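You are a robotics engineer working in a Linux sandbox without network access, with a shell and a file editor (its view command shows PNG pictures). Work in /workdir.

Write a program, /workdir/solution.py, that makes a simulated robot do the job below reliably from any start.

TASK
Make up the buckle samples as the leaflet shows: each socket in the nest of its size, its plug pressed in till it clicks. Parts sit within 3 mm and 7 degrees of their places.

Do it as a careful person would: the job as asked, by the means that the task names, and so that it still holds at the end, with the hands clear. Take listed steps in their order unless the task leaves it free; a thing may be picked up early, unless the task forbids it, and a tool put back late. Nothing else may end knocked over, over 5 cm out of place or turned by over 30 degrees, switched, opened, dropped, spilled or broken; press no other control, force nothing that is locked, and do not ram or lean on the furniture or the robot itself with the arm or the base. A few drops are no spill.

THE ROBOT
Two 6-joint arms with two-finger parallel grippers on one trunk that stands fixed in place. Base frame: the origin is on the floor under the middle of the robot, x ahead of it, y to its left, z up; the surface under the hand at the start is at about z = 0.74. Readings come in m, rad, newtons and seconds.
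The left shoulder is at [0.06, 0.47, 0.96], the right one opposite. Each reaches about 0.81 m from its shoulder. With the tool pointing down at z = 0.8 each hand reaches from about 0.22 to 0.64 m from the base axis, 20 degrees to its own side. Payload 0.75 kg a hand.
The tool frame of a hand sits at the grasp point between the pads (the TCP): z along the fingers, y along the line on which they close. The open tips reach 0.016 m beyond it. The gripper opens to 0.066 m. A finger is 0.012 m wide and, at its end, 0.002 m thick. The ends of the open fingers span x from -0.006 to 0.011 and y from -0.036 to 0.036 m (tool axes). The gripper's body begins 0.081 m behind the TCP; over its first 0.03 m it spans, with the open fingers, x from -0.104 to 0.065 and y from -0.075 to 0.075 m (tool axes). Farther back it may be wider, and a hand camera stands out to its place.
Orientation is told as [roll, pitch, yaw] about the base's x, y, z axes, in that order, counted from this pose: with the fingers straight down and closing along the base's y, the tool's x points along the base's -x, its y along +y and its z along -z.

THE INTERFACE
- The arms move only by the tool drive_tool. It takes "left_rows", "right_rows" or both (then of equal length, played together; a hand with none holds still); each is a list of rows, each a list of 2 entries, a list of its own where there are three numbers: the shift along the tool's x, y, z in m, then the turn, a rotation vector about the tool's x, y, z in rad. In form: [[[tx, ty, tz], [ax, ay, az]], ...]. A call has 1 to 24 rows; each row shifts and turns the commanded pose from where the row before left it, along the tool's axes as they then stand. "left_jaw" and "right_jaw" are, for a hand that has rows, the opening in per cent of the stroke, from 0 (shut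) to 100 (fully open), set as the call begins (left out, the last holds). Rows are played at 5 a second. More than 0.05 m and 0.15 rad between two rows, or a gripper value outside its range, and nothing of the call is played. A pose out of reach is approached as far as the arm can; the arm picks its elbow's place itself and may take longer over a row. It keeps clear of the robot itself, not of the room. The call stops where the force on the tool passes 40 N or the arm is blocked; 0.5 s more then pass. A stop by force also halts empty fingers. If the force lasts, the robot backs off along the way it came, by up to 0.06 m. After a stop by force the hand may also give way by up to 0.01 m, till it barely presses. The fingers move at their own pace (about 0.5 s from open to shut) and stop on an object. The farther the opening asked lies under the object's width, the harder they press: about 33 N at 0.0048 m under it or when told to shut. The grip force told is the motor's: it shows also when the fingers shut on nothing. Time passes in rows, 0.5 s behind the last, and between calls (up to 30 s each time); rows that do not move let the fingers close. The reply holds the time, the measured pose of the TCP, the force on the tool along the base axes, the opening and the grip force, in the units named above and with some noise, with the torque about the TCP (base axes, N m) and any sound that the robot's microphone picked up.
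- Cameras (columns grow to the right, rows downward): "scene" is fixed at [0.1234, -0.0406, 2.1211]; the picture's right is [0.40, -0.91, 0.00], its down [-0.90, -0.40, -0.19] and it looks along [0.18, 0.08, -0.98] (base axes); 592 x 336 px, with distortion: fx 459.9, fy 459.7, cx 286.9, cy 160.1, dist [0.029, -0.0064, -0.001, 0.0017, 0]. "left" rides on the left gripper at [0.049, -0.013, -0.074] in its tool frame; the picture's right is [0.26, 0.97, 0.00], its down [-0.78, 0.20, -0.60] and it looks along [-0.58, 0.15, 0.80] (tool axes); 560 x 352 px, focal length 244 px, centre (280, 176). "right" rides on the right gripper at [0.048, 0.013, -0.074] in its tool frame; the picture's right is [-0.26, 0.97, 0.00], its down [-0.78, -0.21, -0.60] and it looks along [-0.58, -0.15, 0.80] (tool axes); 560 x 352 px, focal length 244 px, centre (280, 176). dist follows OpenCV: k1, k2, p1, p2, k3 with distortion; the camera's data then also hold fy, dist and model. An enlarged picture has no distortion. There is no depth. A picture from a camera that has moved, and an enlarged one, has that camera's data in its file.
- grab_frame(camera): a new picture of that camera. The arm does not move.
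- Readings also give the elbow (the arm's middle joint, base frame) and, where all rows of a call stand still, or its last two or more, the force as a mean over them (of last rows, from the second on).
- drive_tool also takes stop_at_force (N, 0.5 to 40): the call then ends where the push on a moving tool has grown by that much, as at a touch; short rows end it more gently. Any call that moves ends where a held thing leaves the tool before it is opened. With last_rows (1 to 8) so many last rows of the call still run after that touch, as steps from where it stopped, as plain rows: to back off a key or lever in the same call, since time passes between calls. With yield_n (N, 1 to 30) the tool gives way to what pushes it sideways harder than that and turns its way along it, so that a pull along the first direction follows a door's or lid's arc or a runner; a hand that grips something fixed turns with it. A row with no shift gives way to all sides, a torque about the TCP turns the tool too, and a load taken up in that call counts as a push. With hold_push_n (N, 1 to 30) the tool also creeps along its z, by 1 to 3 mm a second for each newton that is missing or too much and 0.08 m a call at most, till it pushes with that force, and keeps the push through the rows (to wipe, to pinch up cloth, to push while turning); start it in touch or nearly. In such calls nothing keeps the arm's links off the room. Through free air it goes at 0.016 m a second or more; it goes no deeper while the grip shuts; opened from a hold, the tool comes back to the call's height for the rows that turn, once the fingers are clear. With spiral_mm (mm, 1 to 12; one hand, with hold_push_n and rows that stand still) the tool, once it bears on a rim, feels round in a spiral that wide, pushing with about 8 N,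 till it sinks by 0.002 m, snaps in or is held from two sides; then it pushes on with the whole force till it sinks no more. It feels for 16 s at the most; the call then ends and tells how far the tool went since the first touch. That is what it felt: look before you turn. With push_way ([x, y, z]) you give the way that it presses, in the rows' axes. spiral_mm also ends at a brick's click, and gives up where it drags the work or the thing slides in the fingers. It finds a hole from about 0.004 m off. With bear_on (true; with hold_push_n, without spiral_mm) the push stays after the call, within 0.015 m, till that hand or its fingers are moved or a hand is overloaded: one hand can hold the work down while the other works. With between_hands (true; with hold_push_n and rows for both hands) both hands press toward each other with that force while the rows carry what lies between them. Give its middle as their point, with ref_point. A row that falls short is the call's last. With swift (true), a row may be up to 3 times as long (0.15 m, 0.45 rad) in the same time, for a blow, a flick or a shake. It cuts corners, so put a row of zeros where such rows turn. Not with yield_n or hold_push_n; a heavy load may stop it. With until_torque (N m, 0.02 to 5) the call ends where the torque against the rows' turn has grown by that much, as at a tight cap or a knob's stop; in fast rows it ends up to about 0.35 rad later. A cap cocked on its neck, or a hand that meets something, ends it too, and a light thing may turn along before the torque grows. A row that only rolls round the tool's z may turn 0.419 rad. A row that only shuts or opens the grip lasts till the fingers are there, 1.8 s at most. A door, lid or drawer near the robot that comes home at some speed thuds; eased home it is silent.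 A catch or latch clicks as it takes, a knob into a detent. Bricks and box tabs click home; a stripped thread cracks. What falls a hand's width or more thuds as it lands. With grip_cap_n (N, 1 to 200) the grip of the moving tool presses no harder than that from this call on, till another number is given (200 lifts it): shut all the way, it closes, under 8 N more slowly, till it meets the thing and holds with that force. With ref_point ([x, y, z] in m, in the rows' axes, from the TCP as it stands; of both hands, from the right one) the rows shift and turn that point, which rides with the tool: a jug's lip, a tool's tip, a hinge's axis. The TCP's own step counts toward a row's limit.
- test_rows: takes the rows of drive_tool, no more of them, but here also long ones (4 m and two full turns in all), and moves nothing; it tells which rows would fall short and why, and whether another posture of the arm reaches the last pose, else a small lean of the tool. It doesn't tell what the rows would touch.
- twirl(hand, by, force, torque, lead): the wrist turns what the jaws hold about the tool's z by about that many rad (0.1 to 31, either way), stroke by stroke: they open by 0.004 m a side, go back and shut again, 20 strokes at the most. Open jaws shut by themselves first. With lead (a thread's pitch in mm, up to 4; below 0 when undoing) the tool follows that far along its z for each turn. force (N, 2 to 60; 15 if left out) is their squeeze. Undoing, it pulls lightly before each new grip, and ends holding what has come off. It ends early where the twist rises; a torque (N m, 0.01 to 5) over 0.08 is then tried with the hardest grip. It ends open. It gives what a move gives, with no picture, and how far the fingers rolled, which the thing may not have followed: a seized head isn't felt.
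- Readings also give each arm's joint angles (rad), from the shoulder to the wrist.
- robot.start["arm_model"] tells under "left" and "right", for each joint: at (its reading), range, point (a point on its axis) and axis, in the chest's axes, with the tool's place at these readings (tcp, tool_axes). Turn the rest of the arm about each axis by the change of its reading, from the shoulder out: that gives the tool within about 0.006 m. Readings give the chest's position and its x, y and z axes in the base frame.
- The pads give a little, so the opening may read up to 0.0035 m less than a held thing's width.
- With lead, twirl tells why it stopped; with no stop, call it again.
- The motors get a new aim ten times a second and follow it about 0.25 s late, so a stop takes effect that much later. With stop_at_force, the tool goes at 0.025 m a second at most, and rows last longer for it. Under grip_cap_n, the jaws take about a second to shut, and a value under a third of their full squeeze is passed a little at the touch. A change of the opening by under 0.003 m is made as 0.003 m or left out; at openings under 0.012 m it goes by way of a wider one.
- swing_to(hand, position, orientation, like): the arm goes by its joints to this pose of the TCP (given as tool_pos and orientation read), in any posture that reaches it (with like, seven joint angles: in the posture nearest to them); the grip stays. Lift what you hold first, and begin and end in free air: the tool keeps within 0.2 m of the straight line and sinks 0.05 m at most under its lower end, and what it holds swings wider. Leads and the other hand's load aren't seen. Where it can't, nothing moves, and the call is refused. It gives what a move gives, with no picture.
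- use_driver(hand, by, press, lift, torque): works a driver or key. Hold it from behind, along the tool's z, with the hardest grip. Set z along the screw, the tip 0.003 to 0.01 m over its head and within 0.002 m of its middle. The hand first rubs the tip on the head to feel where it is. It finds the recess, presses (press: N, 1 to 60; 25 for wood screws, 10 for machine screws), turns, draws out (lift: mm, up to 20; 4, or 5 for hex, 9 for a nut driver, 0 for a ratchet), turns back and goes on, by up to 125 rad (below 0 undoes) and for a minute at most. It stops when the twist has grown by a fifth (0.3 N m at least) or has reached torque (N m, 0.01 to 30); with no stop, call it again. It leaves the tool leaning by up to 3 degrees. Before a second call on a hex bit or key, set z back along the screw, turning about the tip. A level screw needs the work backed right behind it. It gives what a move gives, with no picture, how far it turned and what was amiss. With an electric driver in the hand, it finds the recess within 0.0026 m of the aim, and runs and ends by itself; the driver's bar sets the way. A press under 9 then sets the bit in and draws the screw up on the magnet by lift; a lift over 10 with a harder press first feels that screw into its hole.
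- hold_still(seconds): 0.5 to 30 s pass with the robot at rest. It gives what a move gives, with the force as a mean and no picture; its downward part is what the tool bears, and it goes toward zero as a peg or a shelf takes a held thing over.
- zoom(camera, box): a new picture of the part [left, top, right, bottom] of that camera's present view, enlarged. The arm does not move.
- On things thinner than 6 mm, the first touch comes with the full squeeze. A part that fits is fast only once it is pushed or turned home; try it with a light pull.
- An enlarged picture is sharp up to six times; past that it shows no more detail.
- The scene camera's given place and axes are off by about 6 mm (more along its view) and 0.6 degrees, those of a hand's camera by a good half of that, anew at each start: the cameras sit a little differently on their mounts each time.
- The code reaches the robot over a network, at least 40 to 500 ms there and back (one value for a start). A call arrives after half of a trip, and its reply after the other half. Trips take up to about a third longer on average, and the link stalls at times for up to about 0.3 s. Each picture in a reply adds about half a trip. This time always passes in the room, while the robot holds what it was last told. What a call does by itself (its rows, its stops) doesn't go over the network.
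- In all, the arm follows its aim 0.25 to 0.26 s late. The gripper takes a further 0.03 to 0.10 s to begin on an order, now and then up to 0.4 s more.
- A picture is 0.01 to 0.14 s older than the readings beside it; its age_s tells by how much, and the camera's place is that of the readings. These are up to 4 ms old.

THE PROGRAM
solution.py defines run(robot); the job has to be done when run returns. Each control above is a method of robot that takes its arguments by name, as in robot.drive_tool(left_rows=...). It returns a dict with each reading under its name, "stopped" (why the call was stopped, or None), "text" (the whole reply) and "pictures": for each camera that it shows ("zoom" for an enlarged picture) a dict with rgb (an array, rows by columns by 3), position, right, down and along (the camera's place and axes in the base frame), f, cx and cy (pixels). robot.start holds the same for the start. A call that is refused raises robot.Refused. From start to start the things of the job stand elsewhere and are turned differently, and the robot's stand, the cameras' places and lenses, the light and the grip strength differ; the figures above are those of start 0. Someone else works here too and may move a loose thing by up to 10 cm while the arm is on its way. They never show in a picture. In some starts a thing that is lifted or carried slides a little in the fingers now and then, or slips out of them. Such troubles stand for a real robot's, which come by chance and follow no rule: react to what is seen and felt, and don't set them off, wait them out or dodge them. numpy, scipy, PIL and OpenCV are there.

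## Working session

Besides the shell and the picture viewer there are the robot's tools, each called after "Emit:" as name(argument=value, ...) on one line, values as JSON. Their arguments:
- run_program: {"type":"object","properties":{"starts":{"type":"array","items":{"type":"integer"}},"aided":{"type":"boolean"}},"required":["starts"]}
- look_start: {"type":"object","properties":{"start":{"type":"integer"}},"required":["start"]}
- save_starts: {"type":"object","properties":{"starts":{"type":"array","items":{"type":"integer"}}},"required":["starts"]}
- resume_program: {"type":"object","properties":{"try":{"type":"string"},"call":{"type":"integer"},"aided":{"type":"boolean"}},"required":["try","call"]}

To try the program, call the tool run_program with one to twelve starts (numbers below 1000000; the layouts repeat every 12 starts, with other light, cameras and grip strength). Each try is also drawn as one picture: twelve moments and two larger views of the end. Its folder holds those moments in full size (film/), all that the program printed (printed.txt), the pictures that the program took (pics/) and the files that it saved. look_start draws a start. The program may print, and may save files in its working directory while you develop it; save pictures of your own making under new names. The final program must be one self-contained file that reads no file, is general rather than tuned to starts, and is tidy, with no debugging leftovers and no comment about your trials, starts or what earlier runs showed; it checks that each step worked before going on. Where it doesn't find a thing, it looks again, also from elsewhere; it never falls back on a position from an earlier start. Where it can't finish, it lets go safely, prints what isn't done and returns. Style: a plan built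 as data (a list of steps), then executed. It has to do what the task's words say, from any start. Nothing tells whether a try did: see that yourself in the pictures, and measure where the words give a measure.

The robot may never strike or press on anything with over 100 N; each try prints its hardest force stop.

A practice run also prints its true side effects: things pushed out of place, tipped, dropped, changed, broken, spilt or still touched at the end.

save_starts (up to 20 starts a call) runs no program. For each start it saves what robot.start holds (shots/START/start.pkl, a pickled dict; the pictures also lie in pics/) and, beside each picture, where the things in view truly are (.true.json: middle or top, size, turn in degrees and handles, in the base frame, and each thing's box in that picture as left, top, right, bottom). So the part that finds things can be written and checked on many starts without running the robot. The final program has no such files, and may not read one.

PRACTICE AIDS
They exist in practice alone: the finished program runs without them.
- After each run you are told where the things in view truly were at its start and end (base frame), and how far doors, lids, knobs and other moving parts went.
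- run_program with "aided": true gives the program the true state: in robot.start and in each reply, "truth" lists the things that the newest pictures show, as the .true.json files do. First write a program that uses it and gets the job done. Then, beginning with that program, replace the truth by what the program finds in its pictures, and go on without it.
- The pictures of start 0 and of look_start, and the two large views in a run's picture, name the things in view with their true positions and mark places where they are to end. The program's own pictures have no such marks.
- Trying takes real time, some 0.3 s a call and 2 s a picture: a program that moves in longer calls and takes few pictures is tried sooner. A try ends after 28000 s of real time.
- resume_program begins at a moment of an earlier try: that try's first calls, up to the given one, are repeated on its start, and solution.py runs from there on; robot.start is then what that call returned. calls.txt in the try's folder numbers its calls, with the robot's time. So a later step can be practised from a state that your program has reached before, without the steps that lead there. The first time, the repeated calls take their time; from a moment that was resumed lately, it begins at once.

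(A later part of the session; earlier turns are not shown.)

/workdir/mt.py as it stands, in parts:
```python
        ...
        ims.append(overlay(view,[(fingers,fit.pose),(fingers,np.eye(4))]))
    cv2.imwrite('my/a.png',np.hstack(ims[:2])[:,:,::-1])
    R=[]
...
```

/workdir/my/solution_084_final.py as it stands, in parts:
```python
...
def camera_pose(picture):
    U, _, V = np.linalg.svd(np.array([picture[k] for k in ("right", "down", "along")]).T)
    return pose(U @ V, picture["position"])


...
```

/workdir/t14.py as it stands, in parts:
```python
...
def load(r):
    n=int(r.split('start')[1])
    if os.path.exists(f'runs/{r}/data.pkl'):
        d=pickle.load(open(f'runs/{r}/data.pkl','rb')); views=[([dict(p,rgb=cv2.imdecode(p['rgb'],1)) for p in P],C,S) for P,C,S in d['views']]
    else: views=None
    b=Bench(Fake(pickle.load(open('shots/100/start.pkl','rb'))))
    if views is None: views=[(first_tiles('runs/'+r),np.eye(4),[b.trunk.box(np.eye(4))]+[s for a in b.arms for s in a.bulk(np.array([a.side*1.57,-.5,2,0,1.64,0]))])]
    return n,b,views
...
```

```bash
cd /workdir && cat > mont.py <<'E'
import sys,glob,cv2,json,numpy as np,os
run,cols,a,b=sys.argv[1],int(sys.argv[2]),int(sys.argv[3]),int(sys.argv[4]); W=int(1500/cols); ims=[]
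for f in sorted(glob.glob(f'runs/{run}/pics/*_zoom.png')):
    n=int(os.path.basename(f).split('_')[0])
    if not a<=n<=b: continue
    j=json.load(open(f[:-4]+'.json'))
    pos=j.get('position') or j.get('pos')
    if pos and pos[2]>1.8 and 'scene' not in sys.argv: continue
    im=cv2.imread(f); s=min(W/im.shape[1],W*.75/im.shape[0]); im=cv2.resize(im,None,fx=s,fy=s,interpolation=cv2.INTER_AREA)
    im=np.pad(im,((0,max(0,int(W*.75)+1-im.shape[0])),(0,max(0,W+1-im.shape[1])),(0,0)))[:int(W*.75),:W].copy()
    cv2.putText(im,f'{n} z{pos[2]:.3f}' if pos else str(n),(4,16),0,.55,(0,0,255),2); ims.append(im)
while len(ims)%cols: ims.append(ims[0]*0)
cv2.imwrite('my/a.png',np.vstack([np.hstack(ims[i:i+cols]) for i in range(0,len(ims),cols)]))
print(len(ims))
E
cat runs/085_start700016/pics/060_zoom.json | head -c 600; echo; python3 mont.py 085_start700016 5 55 125; sed -n 1,60p runs/085_start700016/calls.txt | tr '\n' ';'
```

```text
{"position": [0.2496, 0.0116, 1.7479], "right": [0.7061, -0.7081, 0.0], "down": [-0.6798, -0.6779, -0.2797], "along": [0.1981, 0.1975, -0.9601], "f": 987.4, "cx": 224.1, "cy": -123.0, "age_s": 0.075}
30
1 2.3 s swing_to;2 4.3 s swing_to;3 4.4 s zoom;4 4.6 s zoom;5 4.7 s zoom;6 4.8 s zoom;7 5.0 s zoom;8 5.1 s zoom;9 5.3 s zoom;10 6.0 s zoom;11 6.2 s zoom;12 6.3 s zoom;13 6.4 s zoom;14 6.6 s zoom;15 6.7 s zoom;16 6.8 s zoom;17 19.6 s drive_tool;18 19.7 s zoom;19 20.7 s zoom;20 27.5 s drive_tool;21 29.5 s drive_tool;22 29.6 s zoom;23 36.8 s drive_tool;24 38.0 s drive_tool;25 38.1 s zoom;26 44.8 s drive_tool;27 45.7 s swing_to;28 51.1 s drive_tool;29 51.2 s zoom;30 52.3 s zoom;31 58.4 s drive_tool;32 58.5 s zoom;33 65.2 s drive_tool;34 67.2 s drive_tool;35 67.3 s zoom;36 73.6 s drive_tool;37 74.5 s swing_to;38 74.6 s zoom;39 74.7 s zoom;40 74.9 s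 zoom;41 75.0 s zoom;42 75.2 s zoom;43 75.3 s zoom;44 75.4 s zoom;45 105.5 s zoom;46 105.7 s zoom;47 105.9 s zoom;48 106.0 s zoom;49 106.2 s zoom;50 106.3 s zoom;51 106.5 s zoom;52 119.2 s drive_tool;53 119.3 s zoom;54 121.4 s drive_tool;55 121.5 s zoom;56 123.3 s drive_tool;57 124.7 s drive_tool;58 126.6 s drive_tool;59 129.4 s drive_tool;60 129.4 s zoom;
```

View /workdir/my/a.png

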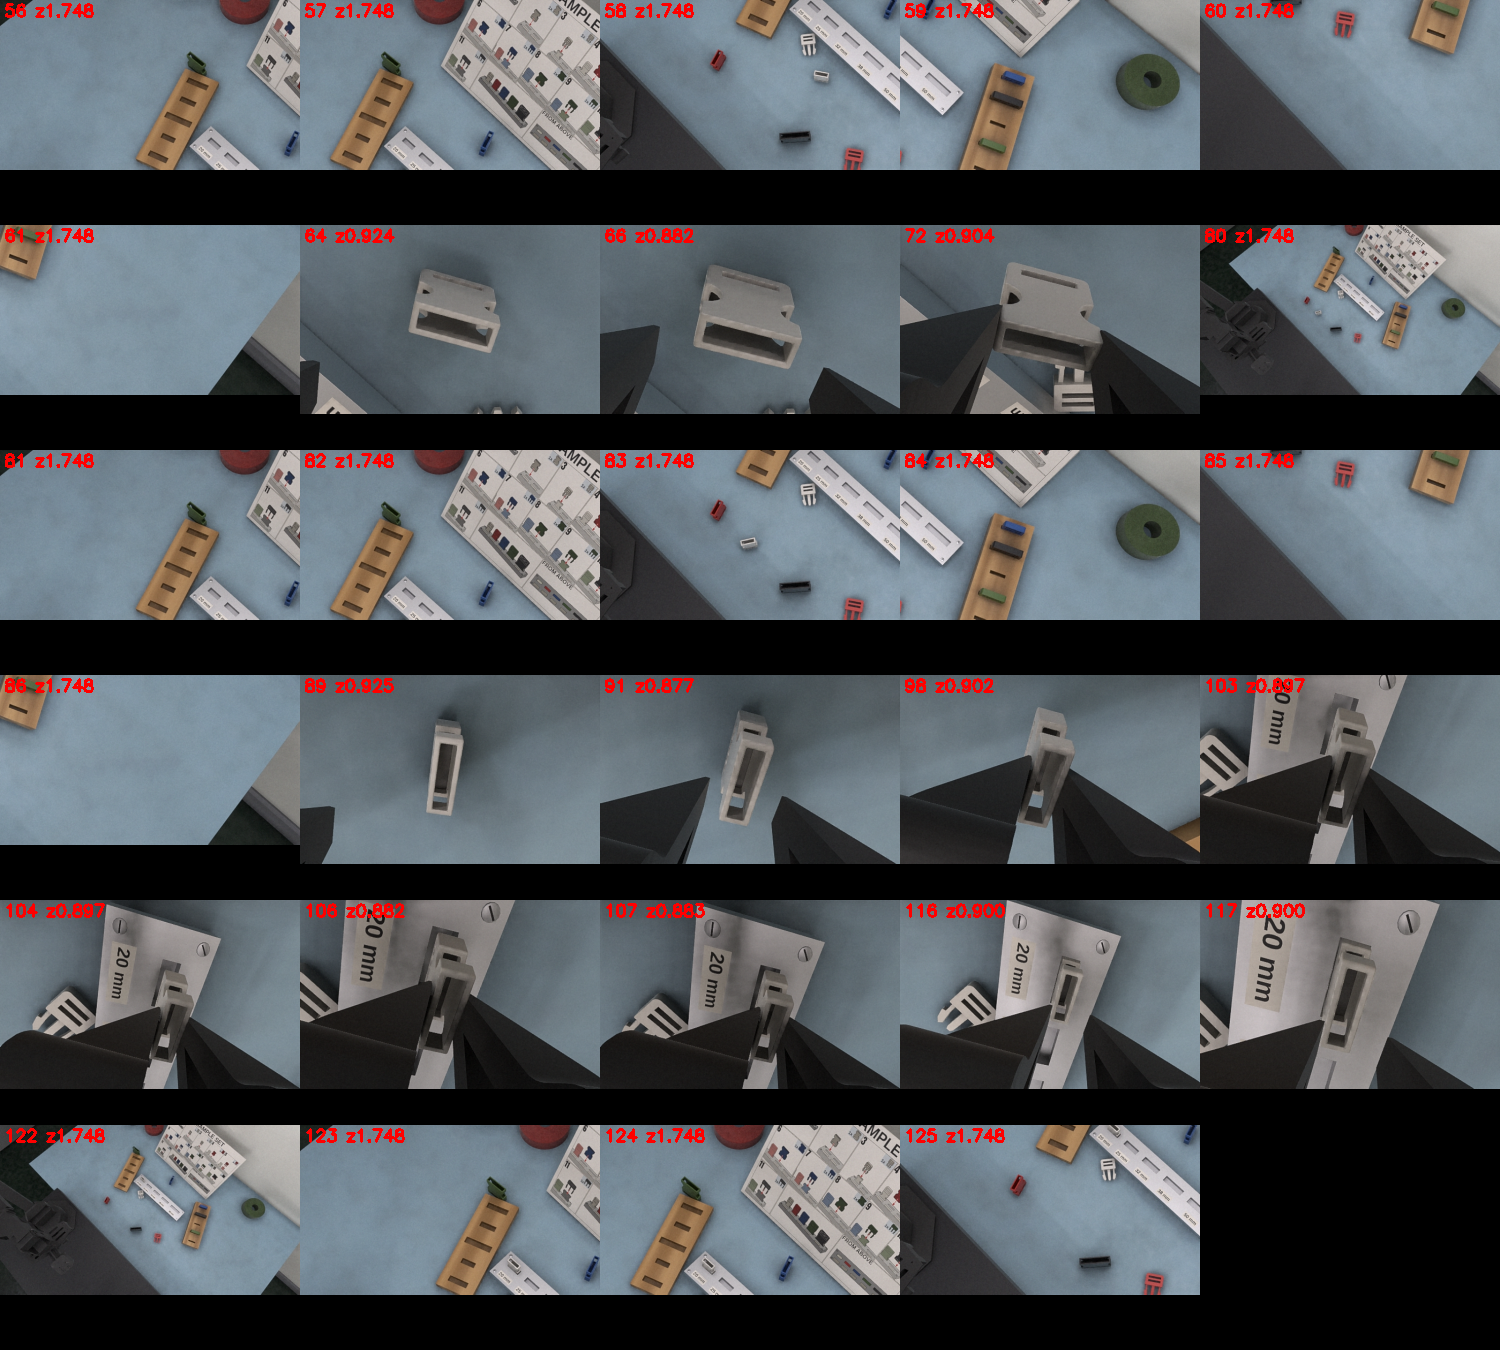

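```bash
cd /workdir && cat > moved.py <<'E'
import sys,glob,cv2,json,numpy as np,os
rows=[]
for run in sys.argv[1:]:
    items=[]
    for f in sorted(glob.glob(f'runs/{run}/pics/*_zoom.png'),key=lambda f:int(os.path.basename(f).split('_')[0])):
        j=json.load(open(f[:-4]+'.json')); items.append((f,j['position'][2]>1.5,j))
    groups=[]
    for it in items:
        if groups and groups[-1][0][1]==it[1]: groups[-1].append(it)
        else: groups.append([it])
    for k,g in enumerate(groups):
        if not g[0][1] and len(g)<=2 and 0<k<len(groups)-1:
            before=groups[k-1][-7:]; after=groups[k+1][:7]
            # tile with the greatest change
            d=[]
            for a,b in zip(before[1:],after[1:]):
                A,B=cv2.imread(a[0]),cv2.imread(b[0])
                d.append((cv2.GaussianBlur(cv2.absdiff(A,B).max(2),(0,0),2)>30).sum() if A.shape==B.shape else -1)
            i=int(np.argmax(d))+1
            fs=[before[i]]+[g[0],g[-1]]+[after[i]]
            ims=[]
            for f,_,j in fs:
                im=cv2.imread(f); s=min(375/im.shape[1],220/im.shape[0]); im=cv2.resize(im,None,fx=s,fy=s,interpolation=cv2.INTER_AREA)
                im=np.pad(im,((0,222-im.shape[0]),(0,377-im.shape[1]),(0,0)))[:220,:375].copy()
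                cv2.putText(im,f"{run[9:]} {os.path.basename(f)[:-9]} z{j['position'][2]:.3f}",(4,16),0,.55,(0,0,255),2); ims.append(im)
            rows.append(np.hstack(ims)); print(run,[os.path.basename(x[0]) for x in g],d)
cv2.imwrite('my/a.png',np.vstack(rows))
E
python3 moved.py 084_start600 085_start700008 085_start700009 085_start700013 085_start700014 085_start700018
```

```text
084_start600 ['117_zoom.png', '119_zoom.png'] [np.int64(154729), np.int64(161711), np.int64(99223), np.int64(99072), np.int64(145175), np.int64(110028)]
084_start600 ['181_zoom.png', '183_zoom.png'] [np.int64(155652), np.int64(161078), np.int64(96161), np.int64(97975), np.int64(148418), np.int64(111460)]
085_start700008 ['110_zoom.png', '112_zoom.png'] [np.int64(439), np.int64(68), np.int64(2263), np.int64(2266), np.int64(0), np.int64(0)]
085_start700008 ['170_zoom.png', '172_zoom.png'] [np.int64(1879), np.int64(1517), np.int64(936), np.int64(942), np.int64(0), np.int64(0)]
085_start700009 ['163_zoom.png', '165_zoom.png'] [np.int64(150770), np.int64(151933), np.int64(87686), np.int64(97182), np.int64(144136), np.int64(133152)]
085_start700009 ['308_zoom.png', '310_zoom.png'] [np.int64(150495), np.int64(151907), np.int64(87445), np.int64(97307), np.int64(144253), np.int64(132356)]
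085_start700013 ['374_zoom.png', '376_zoom.png'] [np.int64(0), np.int64(0), np.int64(95), np.int64(5634)]
085_start700013 ['390_zoom.png', '393_zoom.png'] [np.int64(0), np.int64(0), np.int64(0), np.int64(4689)]
085_start700014 ['301_zoom.png', '303_zoom.png'] [np.int64(155017), np.int64(110150), np.int64(112981), np.int64(120869), np.int64(52979), np.int64(81829)]
085_start700018 ['222_zoom.png', '224_zoom.png'] [np.int64(3936), np.int64(3928), np.int64(3912), np.int64(0), np.int64(0)]
```

View /workdir/my/a.png

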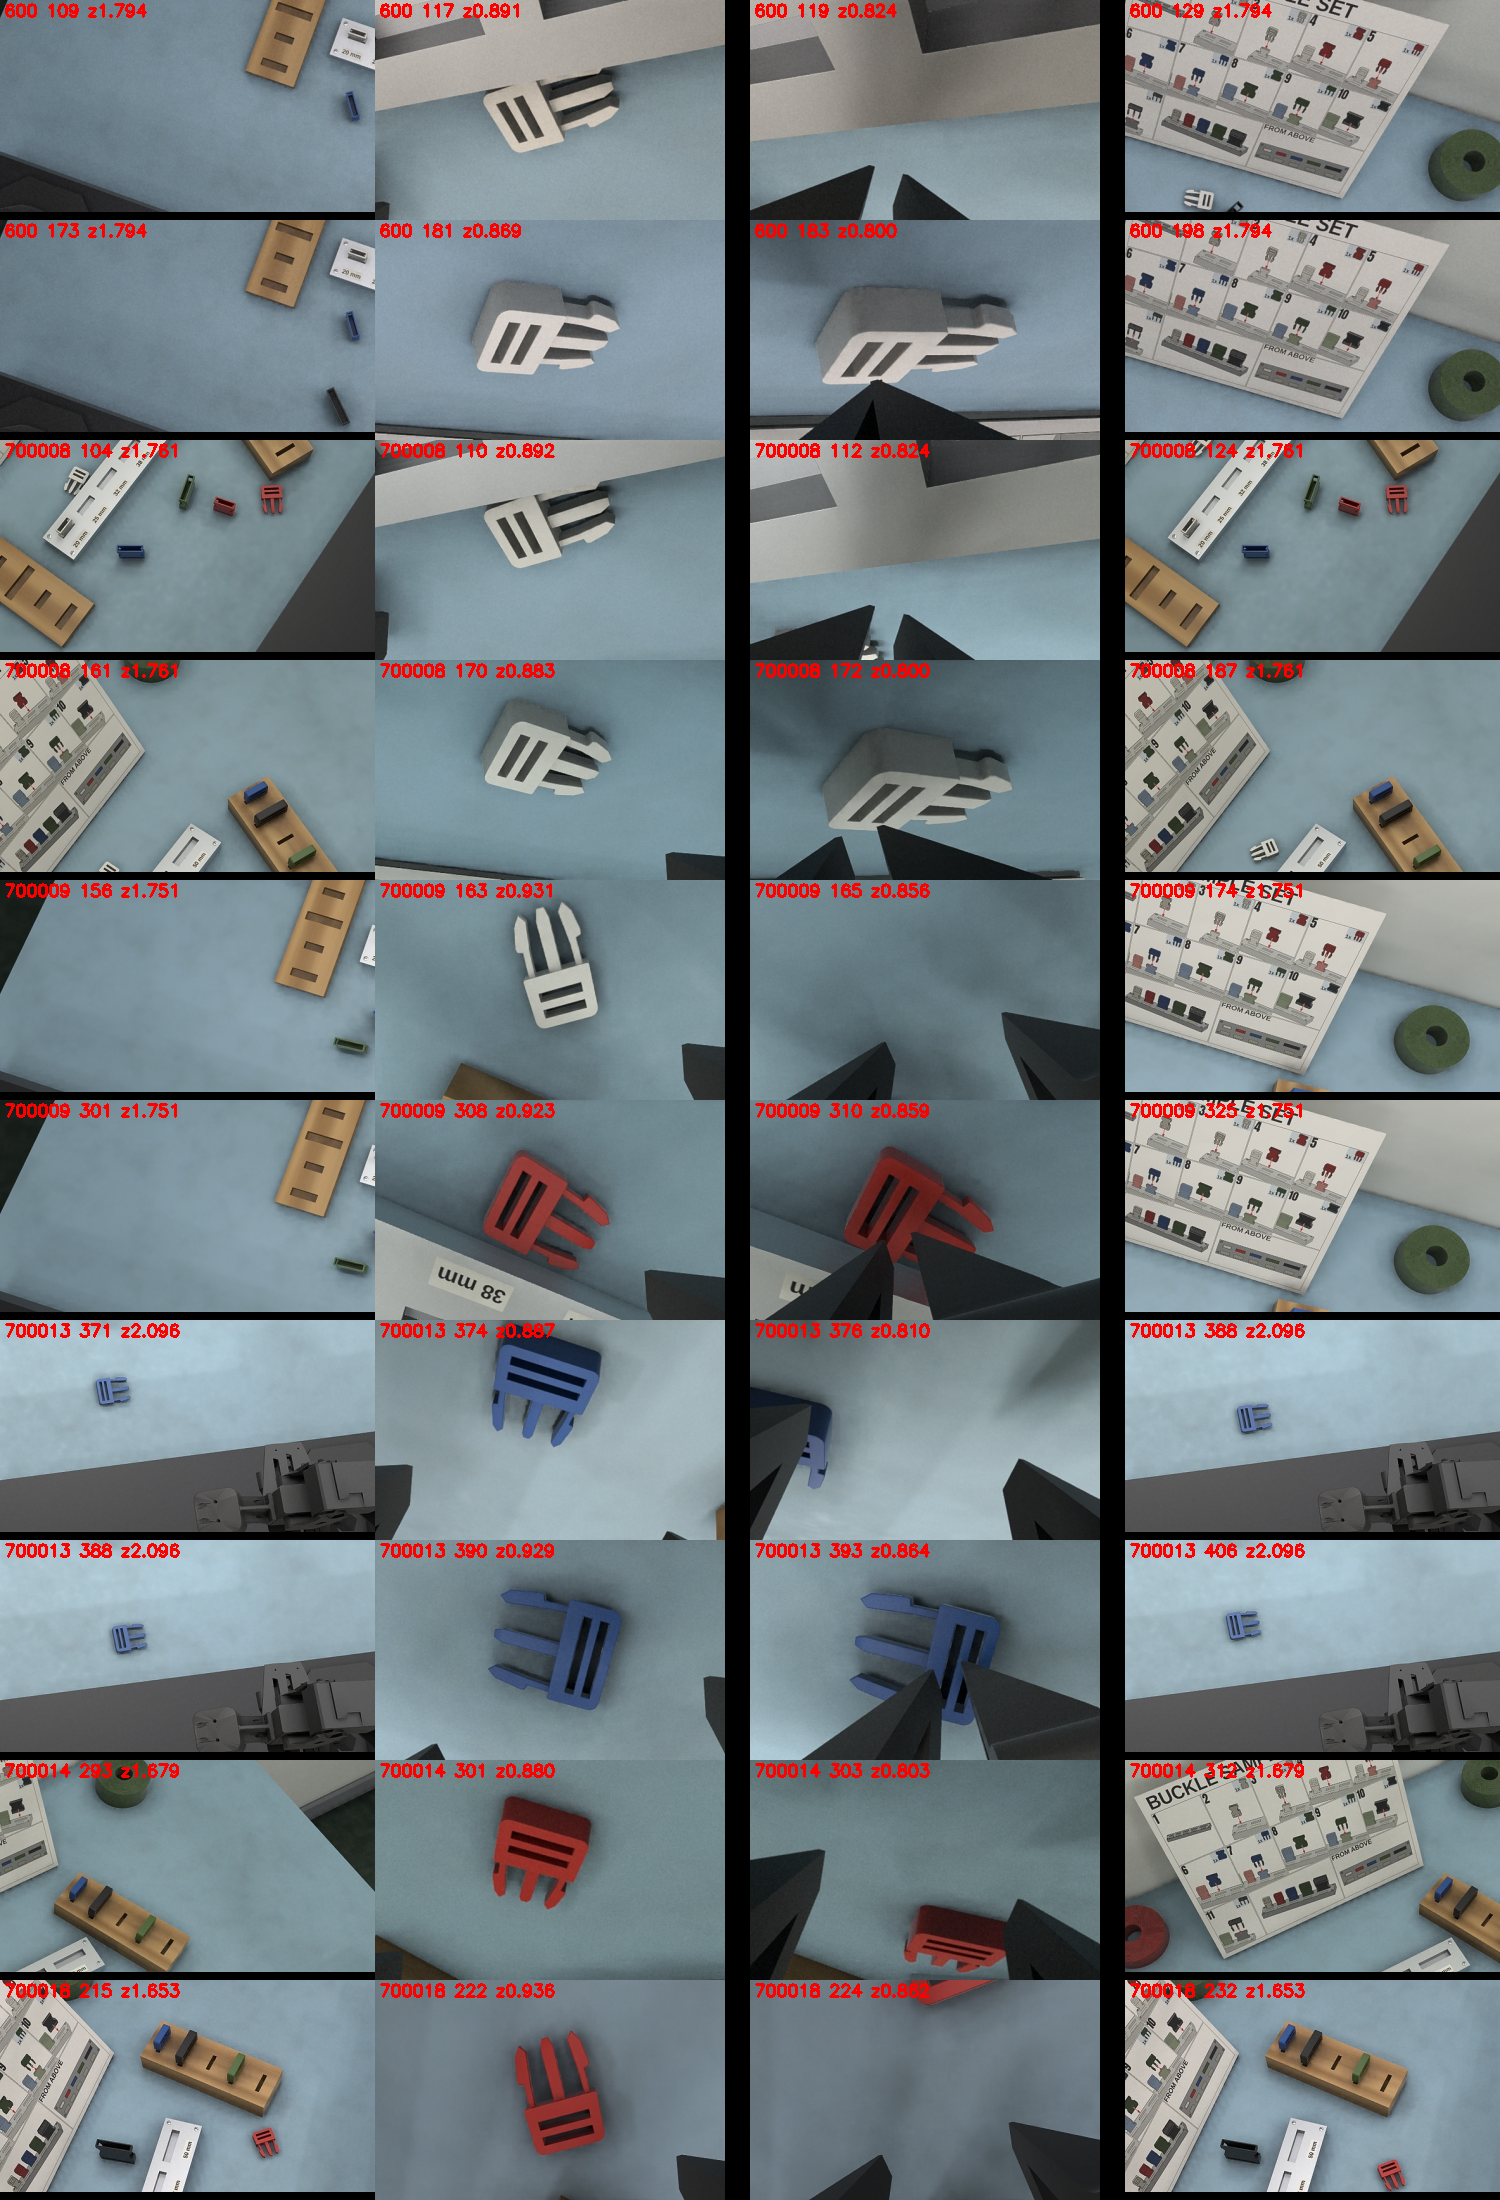

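```bash
cd /workdir && cmp solution.py runs/085_start700019/solution.py && cmp solution.py runs/084_start600/solution.py && echo "solution.py is the tested file"; grep -n -i "trial\|debug\|todo\|earlier run\|start [0-9]\|layout\|practice\|truth\|import os\|open(" solution.py; grep -n "print(" solution.py; grep -n "^import\|^from" solution.py; echo ----; sed -n '420,$p' src/j_*.py
```

```text
solution.py is the tested file
2138:            print(f"Setback at {step.words}: {setback}.")
2149:            print("Not done: " + "; ".join(left.words for left in plan[number:]) + ".")
2151:    print("All five buckles are made up.")
2:from collections import defaultdict, namedtuple
3:from contextlib import suppress
4:from functools import lru_cache
5:from itertools import chain, product, takewhile
7:import cv2
8:import numpy as np
9:from scipy.spatial import ConvexHull
10:from scipy.spatial.transform import Rotation
----

    def finish(self, part):
        """Look again at a part that was let go in its place, and press on a plug that has not clicked."""
        touches = self.planner(part).touches(apply(part.pose, part.shape.size * (0, 0, 0.5)), 0.0)
        if not touches:
            raise Setback(f"the {part.name} is out of reach")
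        pick = touches[0][0]
        arm = pick.arm
        self.failed[part].append(pick)
        self.hover(part, pick)
        try:
            self.confirm(arm, part)
        except Setback:
            if part not in self.latched:
                part.pose = None
                self.placed.discard(part)
                self.done.discard(self.socket_of(part))
            raise
        if part not in self.done:
            tool = self.come_near(part, pick)
            arm.glide(shifted(tool, 4 * MM * UP), step=4 * MM)
            arm.home_in(shifted(tool, 4 * MM * UP), PAD_FRAME, NEAR_PADS, 4)
            arm.clicked = False
            with suppress(Setback):
                arm.follow(arm.line([tool], 2 * MM), forces=-4 * UP)
                push(arm, tool, (10, 15, 20, 25, 30, 35))
            if arm.clicked:
                self.latched.add(part)
            arm.ease(0 * UP)
            self.lift(arm)

    def recover(self):
        """After a setback: put down what is still held, and clear the hands."""
        for arm in self.arms:
            for _ in range(3):
                if arm.held and not arm.lost_hold():
                    with suppress(Exception):
                        self.lift(arm)
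                        self.set_down(arm)
            if not self.at_home(arm):
                with suppress(Exception):
                    self.let_go(arm, 8 * MM)

    # -- the steps of the plan

    def fold_arms(self):
        for arm in self.arms:
            with suppress(self.robot.Refused):
                arm.swing(self.homes[arm])
        self.park()

    def find_fixture(self):
        fixture, self.fixture_in_scene = self.fixture, []
        for number, view in enumerate(self.overviews()):
            fits = find_block(view, fixture.shape, "white", 10, 3 if number else 0.6)
            shown = [fit.pose for fit in fits if fit.score > 0.9]
            if number == 0:
                self.fixture_in_scene = shown
            for T in shown:
                if self.believable(fixture, T, number):
                    fixture.pose = levelled(T, view.T[:3, 3], TABLE_Z + fixture.shape.size[2] / 2)
                    steepness = unit(view.T[:3, 3] - fixture.centre)[2]
                    errors = (25, 4) if number else (10 / steepness ** 2, 0.7 / steepness)
                    fixture.doubt = level_doubt(T, *errors)
                    return
        raise Setback("the fixture is nowhere to be seen")

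    def calibrate(self, arm):
        """Let a hand see the fixture from several postures, to learn the errors of its joint readings."""
        ends = apply(self.fixture.pose, [(-0.08, 0, 0), (0, 0, 0), (0.08, 0, 0)])
        point = min(ends, key=lambda end: np.linalg.norm(end - arm.shoulder))
        postures = list(postures_facing(arm, point, (SAFE_Z + 0.005, SAFE_Z + 0.05), 0.6))
        mounted, seen = False, 0
        for _ in range(min(10, len(postures))):
            gains = [np.linalg.slogdet(self.surveyor.leverage(arm, q, self.fixture)[2])[1] for q in postures]
            travel(arm, postures.pop(int(np.argmax(gains))), self.things, **arm.jaws(FULL_OPENING))
            mounted = mounted or calibrate_mount(arm)
            seen += mounted and self.sight_fixture(arm)
            if seen >= 3:
                return self.park()
        self.refute(self.fixture)
        raise Setback(f"the {arm.hand} hand cannot find the fixture")

    def get_bearings(self):
        """Find the fixture and reckon both arms from it."""
        self.find_fixture()
        self.surveyor = Surveyor(self.arms, self.fixture)
        self.survey()
        for arm in self.arms:
            self.calibrate(arm)
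        self.surveyor.pin_fixture()

    def gets_harder(self, part):
        """Whether a part is much easier to fetch now than once the parts before it stand in the fixture."""
        earlier = list(takewhile(lambda other: other is not part, self.parts.values()))
        later = [thing for thing in self.things if thing not in earlier]
        for other in earlier:
            later.append(Thing(other.name, other.shape))
            later[-1].pose = self.goal(other)
        cost = Planner(self.arms, part, self.goal(part), later).pick().cost
        if cost <= 7:
            return False
        return bool(self.planner(part).detour(cost - 1).arm or cost > HARD and self.in_the_way(part, cost))

    def clear_way(self):
        """Fetch out the parts that the finished buckles would shut in."""
        with suppress(Setback):
            self.survey(*self.parts.values())
        for part in self.parts.values():
            for _ in range(5):
                if part.pose is None or not self.gets_harder(part):
                    break
                self.move(part, Planner.detour)
                self.survey(part)

    def seat(self, name):
        """Bring a part to its place, by way of handier spots if need be."""
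        part = self.parts[name]
        if part.kind == "plug":
            self.seat(self.socket_of(part).name)
        for _ in range(8):
            if part in self.done:
                return
            if part in self.placed:
                self.finish(part)
            else:
                self.move(part, Planner.pick)
        raise Setback(f"the {name} did not come home")


def other_stances(part):
    """Poses, in a part's own axes, in which it looks much the same from above."""
    turns = (90, 180, 270) if part.kind == "socket" else (180,)
    poses = part.pose @ np.array([pose(rot(1, turn * DEG)) for turn in turns])
    poses = shifted(poses, np.outer(part.corners[:, 2].min() - lowest(poses, part.shape.corners), UP))
    return [inv(part.pose) @ T for T in poses if T[2, 2] > -0.5]


def nested_doubt(part, socket, height_mm=0.5):
    """Covariance of a part in its nest, where it can lean a little."""
    below = part.shape.size[2] / 2 if part is socket else socket.shape.size[2] + HEAD * MM - part.shape.size[2] / 2
    return doubt_about(np.eye(4), pose(p=(0, 0, NEST_DEPTH * MM / 2 - below)), (0.5, 0.5, height_mm), (2.5, 0.6, 0.6))


# ------------------------------------------------------------------ the plan

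Step = namedtuple("Step", "action arguments words needed", defaults=[True])
ATTEMPTS = 6


def make_plan():
    plan = [Step("fold_arms", (), "folding the arms"),
            Step("get_bearings", (), "finding the fixture and calibrating the arms"),
            Step("clear_way", (), "fetching out parts that would be shut in", needed=False)]
    for colour, width in WEBBING.items():
        plan += [Step("seat", (colour + " socket",), f"the {colour} socket into the {width} mm nest"),
                 Step("seat", (colour + " plug",), f"the {colour} plug into its socket")]
    return plan + [Step("park", (), "clearing the hands")]


def carry_out(bench, step):
    """Try a step until it has worked, with the hands made safe after whatever goes wrong; tells whether it did."""
    for _ in range(ATTEMPTS):
        try:
            getattr(bench, step.action)(*step.arguments)
            return True
        except Exception as setback:
            print(f"Setback at {step.words}: {setback}.")
            bench.recover()
    return False


def run(robot):
    bench, plan = Bench(robot), make_plan()
    for number, step in enumerate(plan):
        if not carry_out(bench, step) and step.needed:
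            with suppress(Setback, robot.Refused):
                bench.park()
            print("Not done: " + "; ".join(left.words for left in plan[number:]) + ".")
            return
    print("All five buckles are made up.")
```

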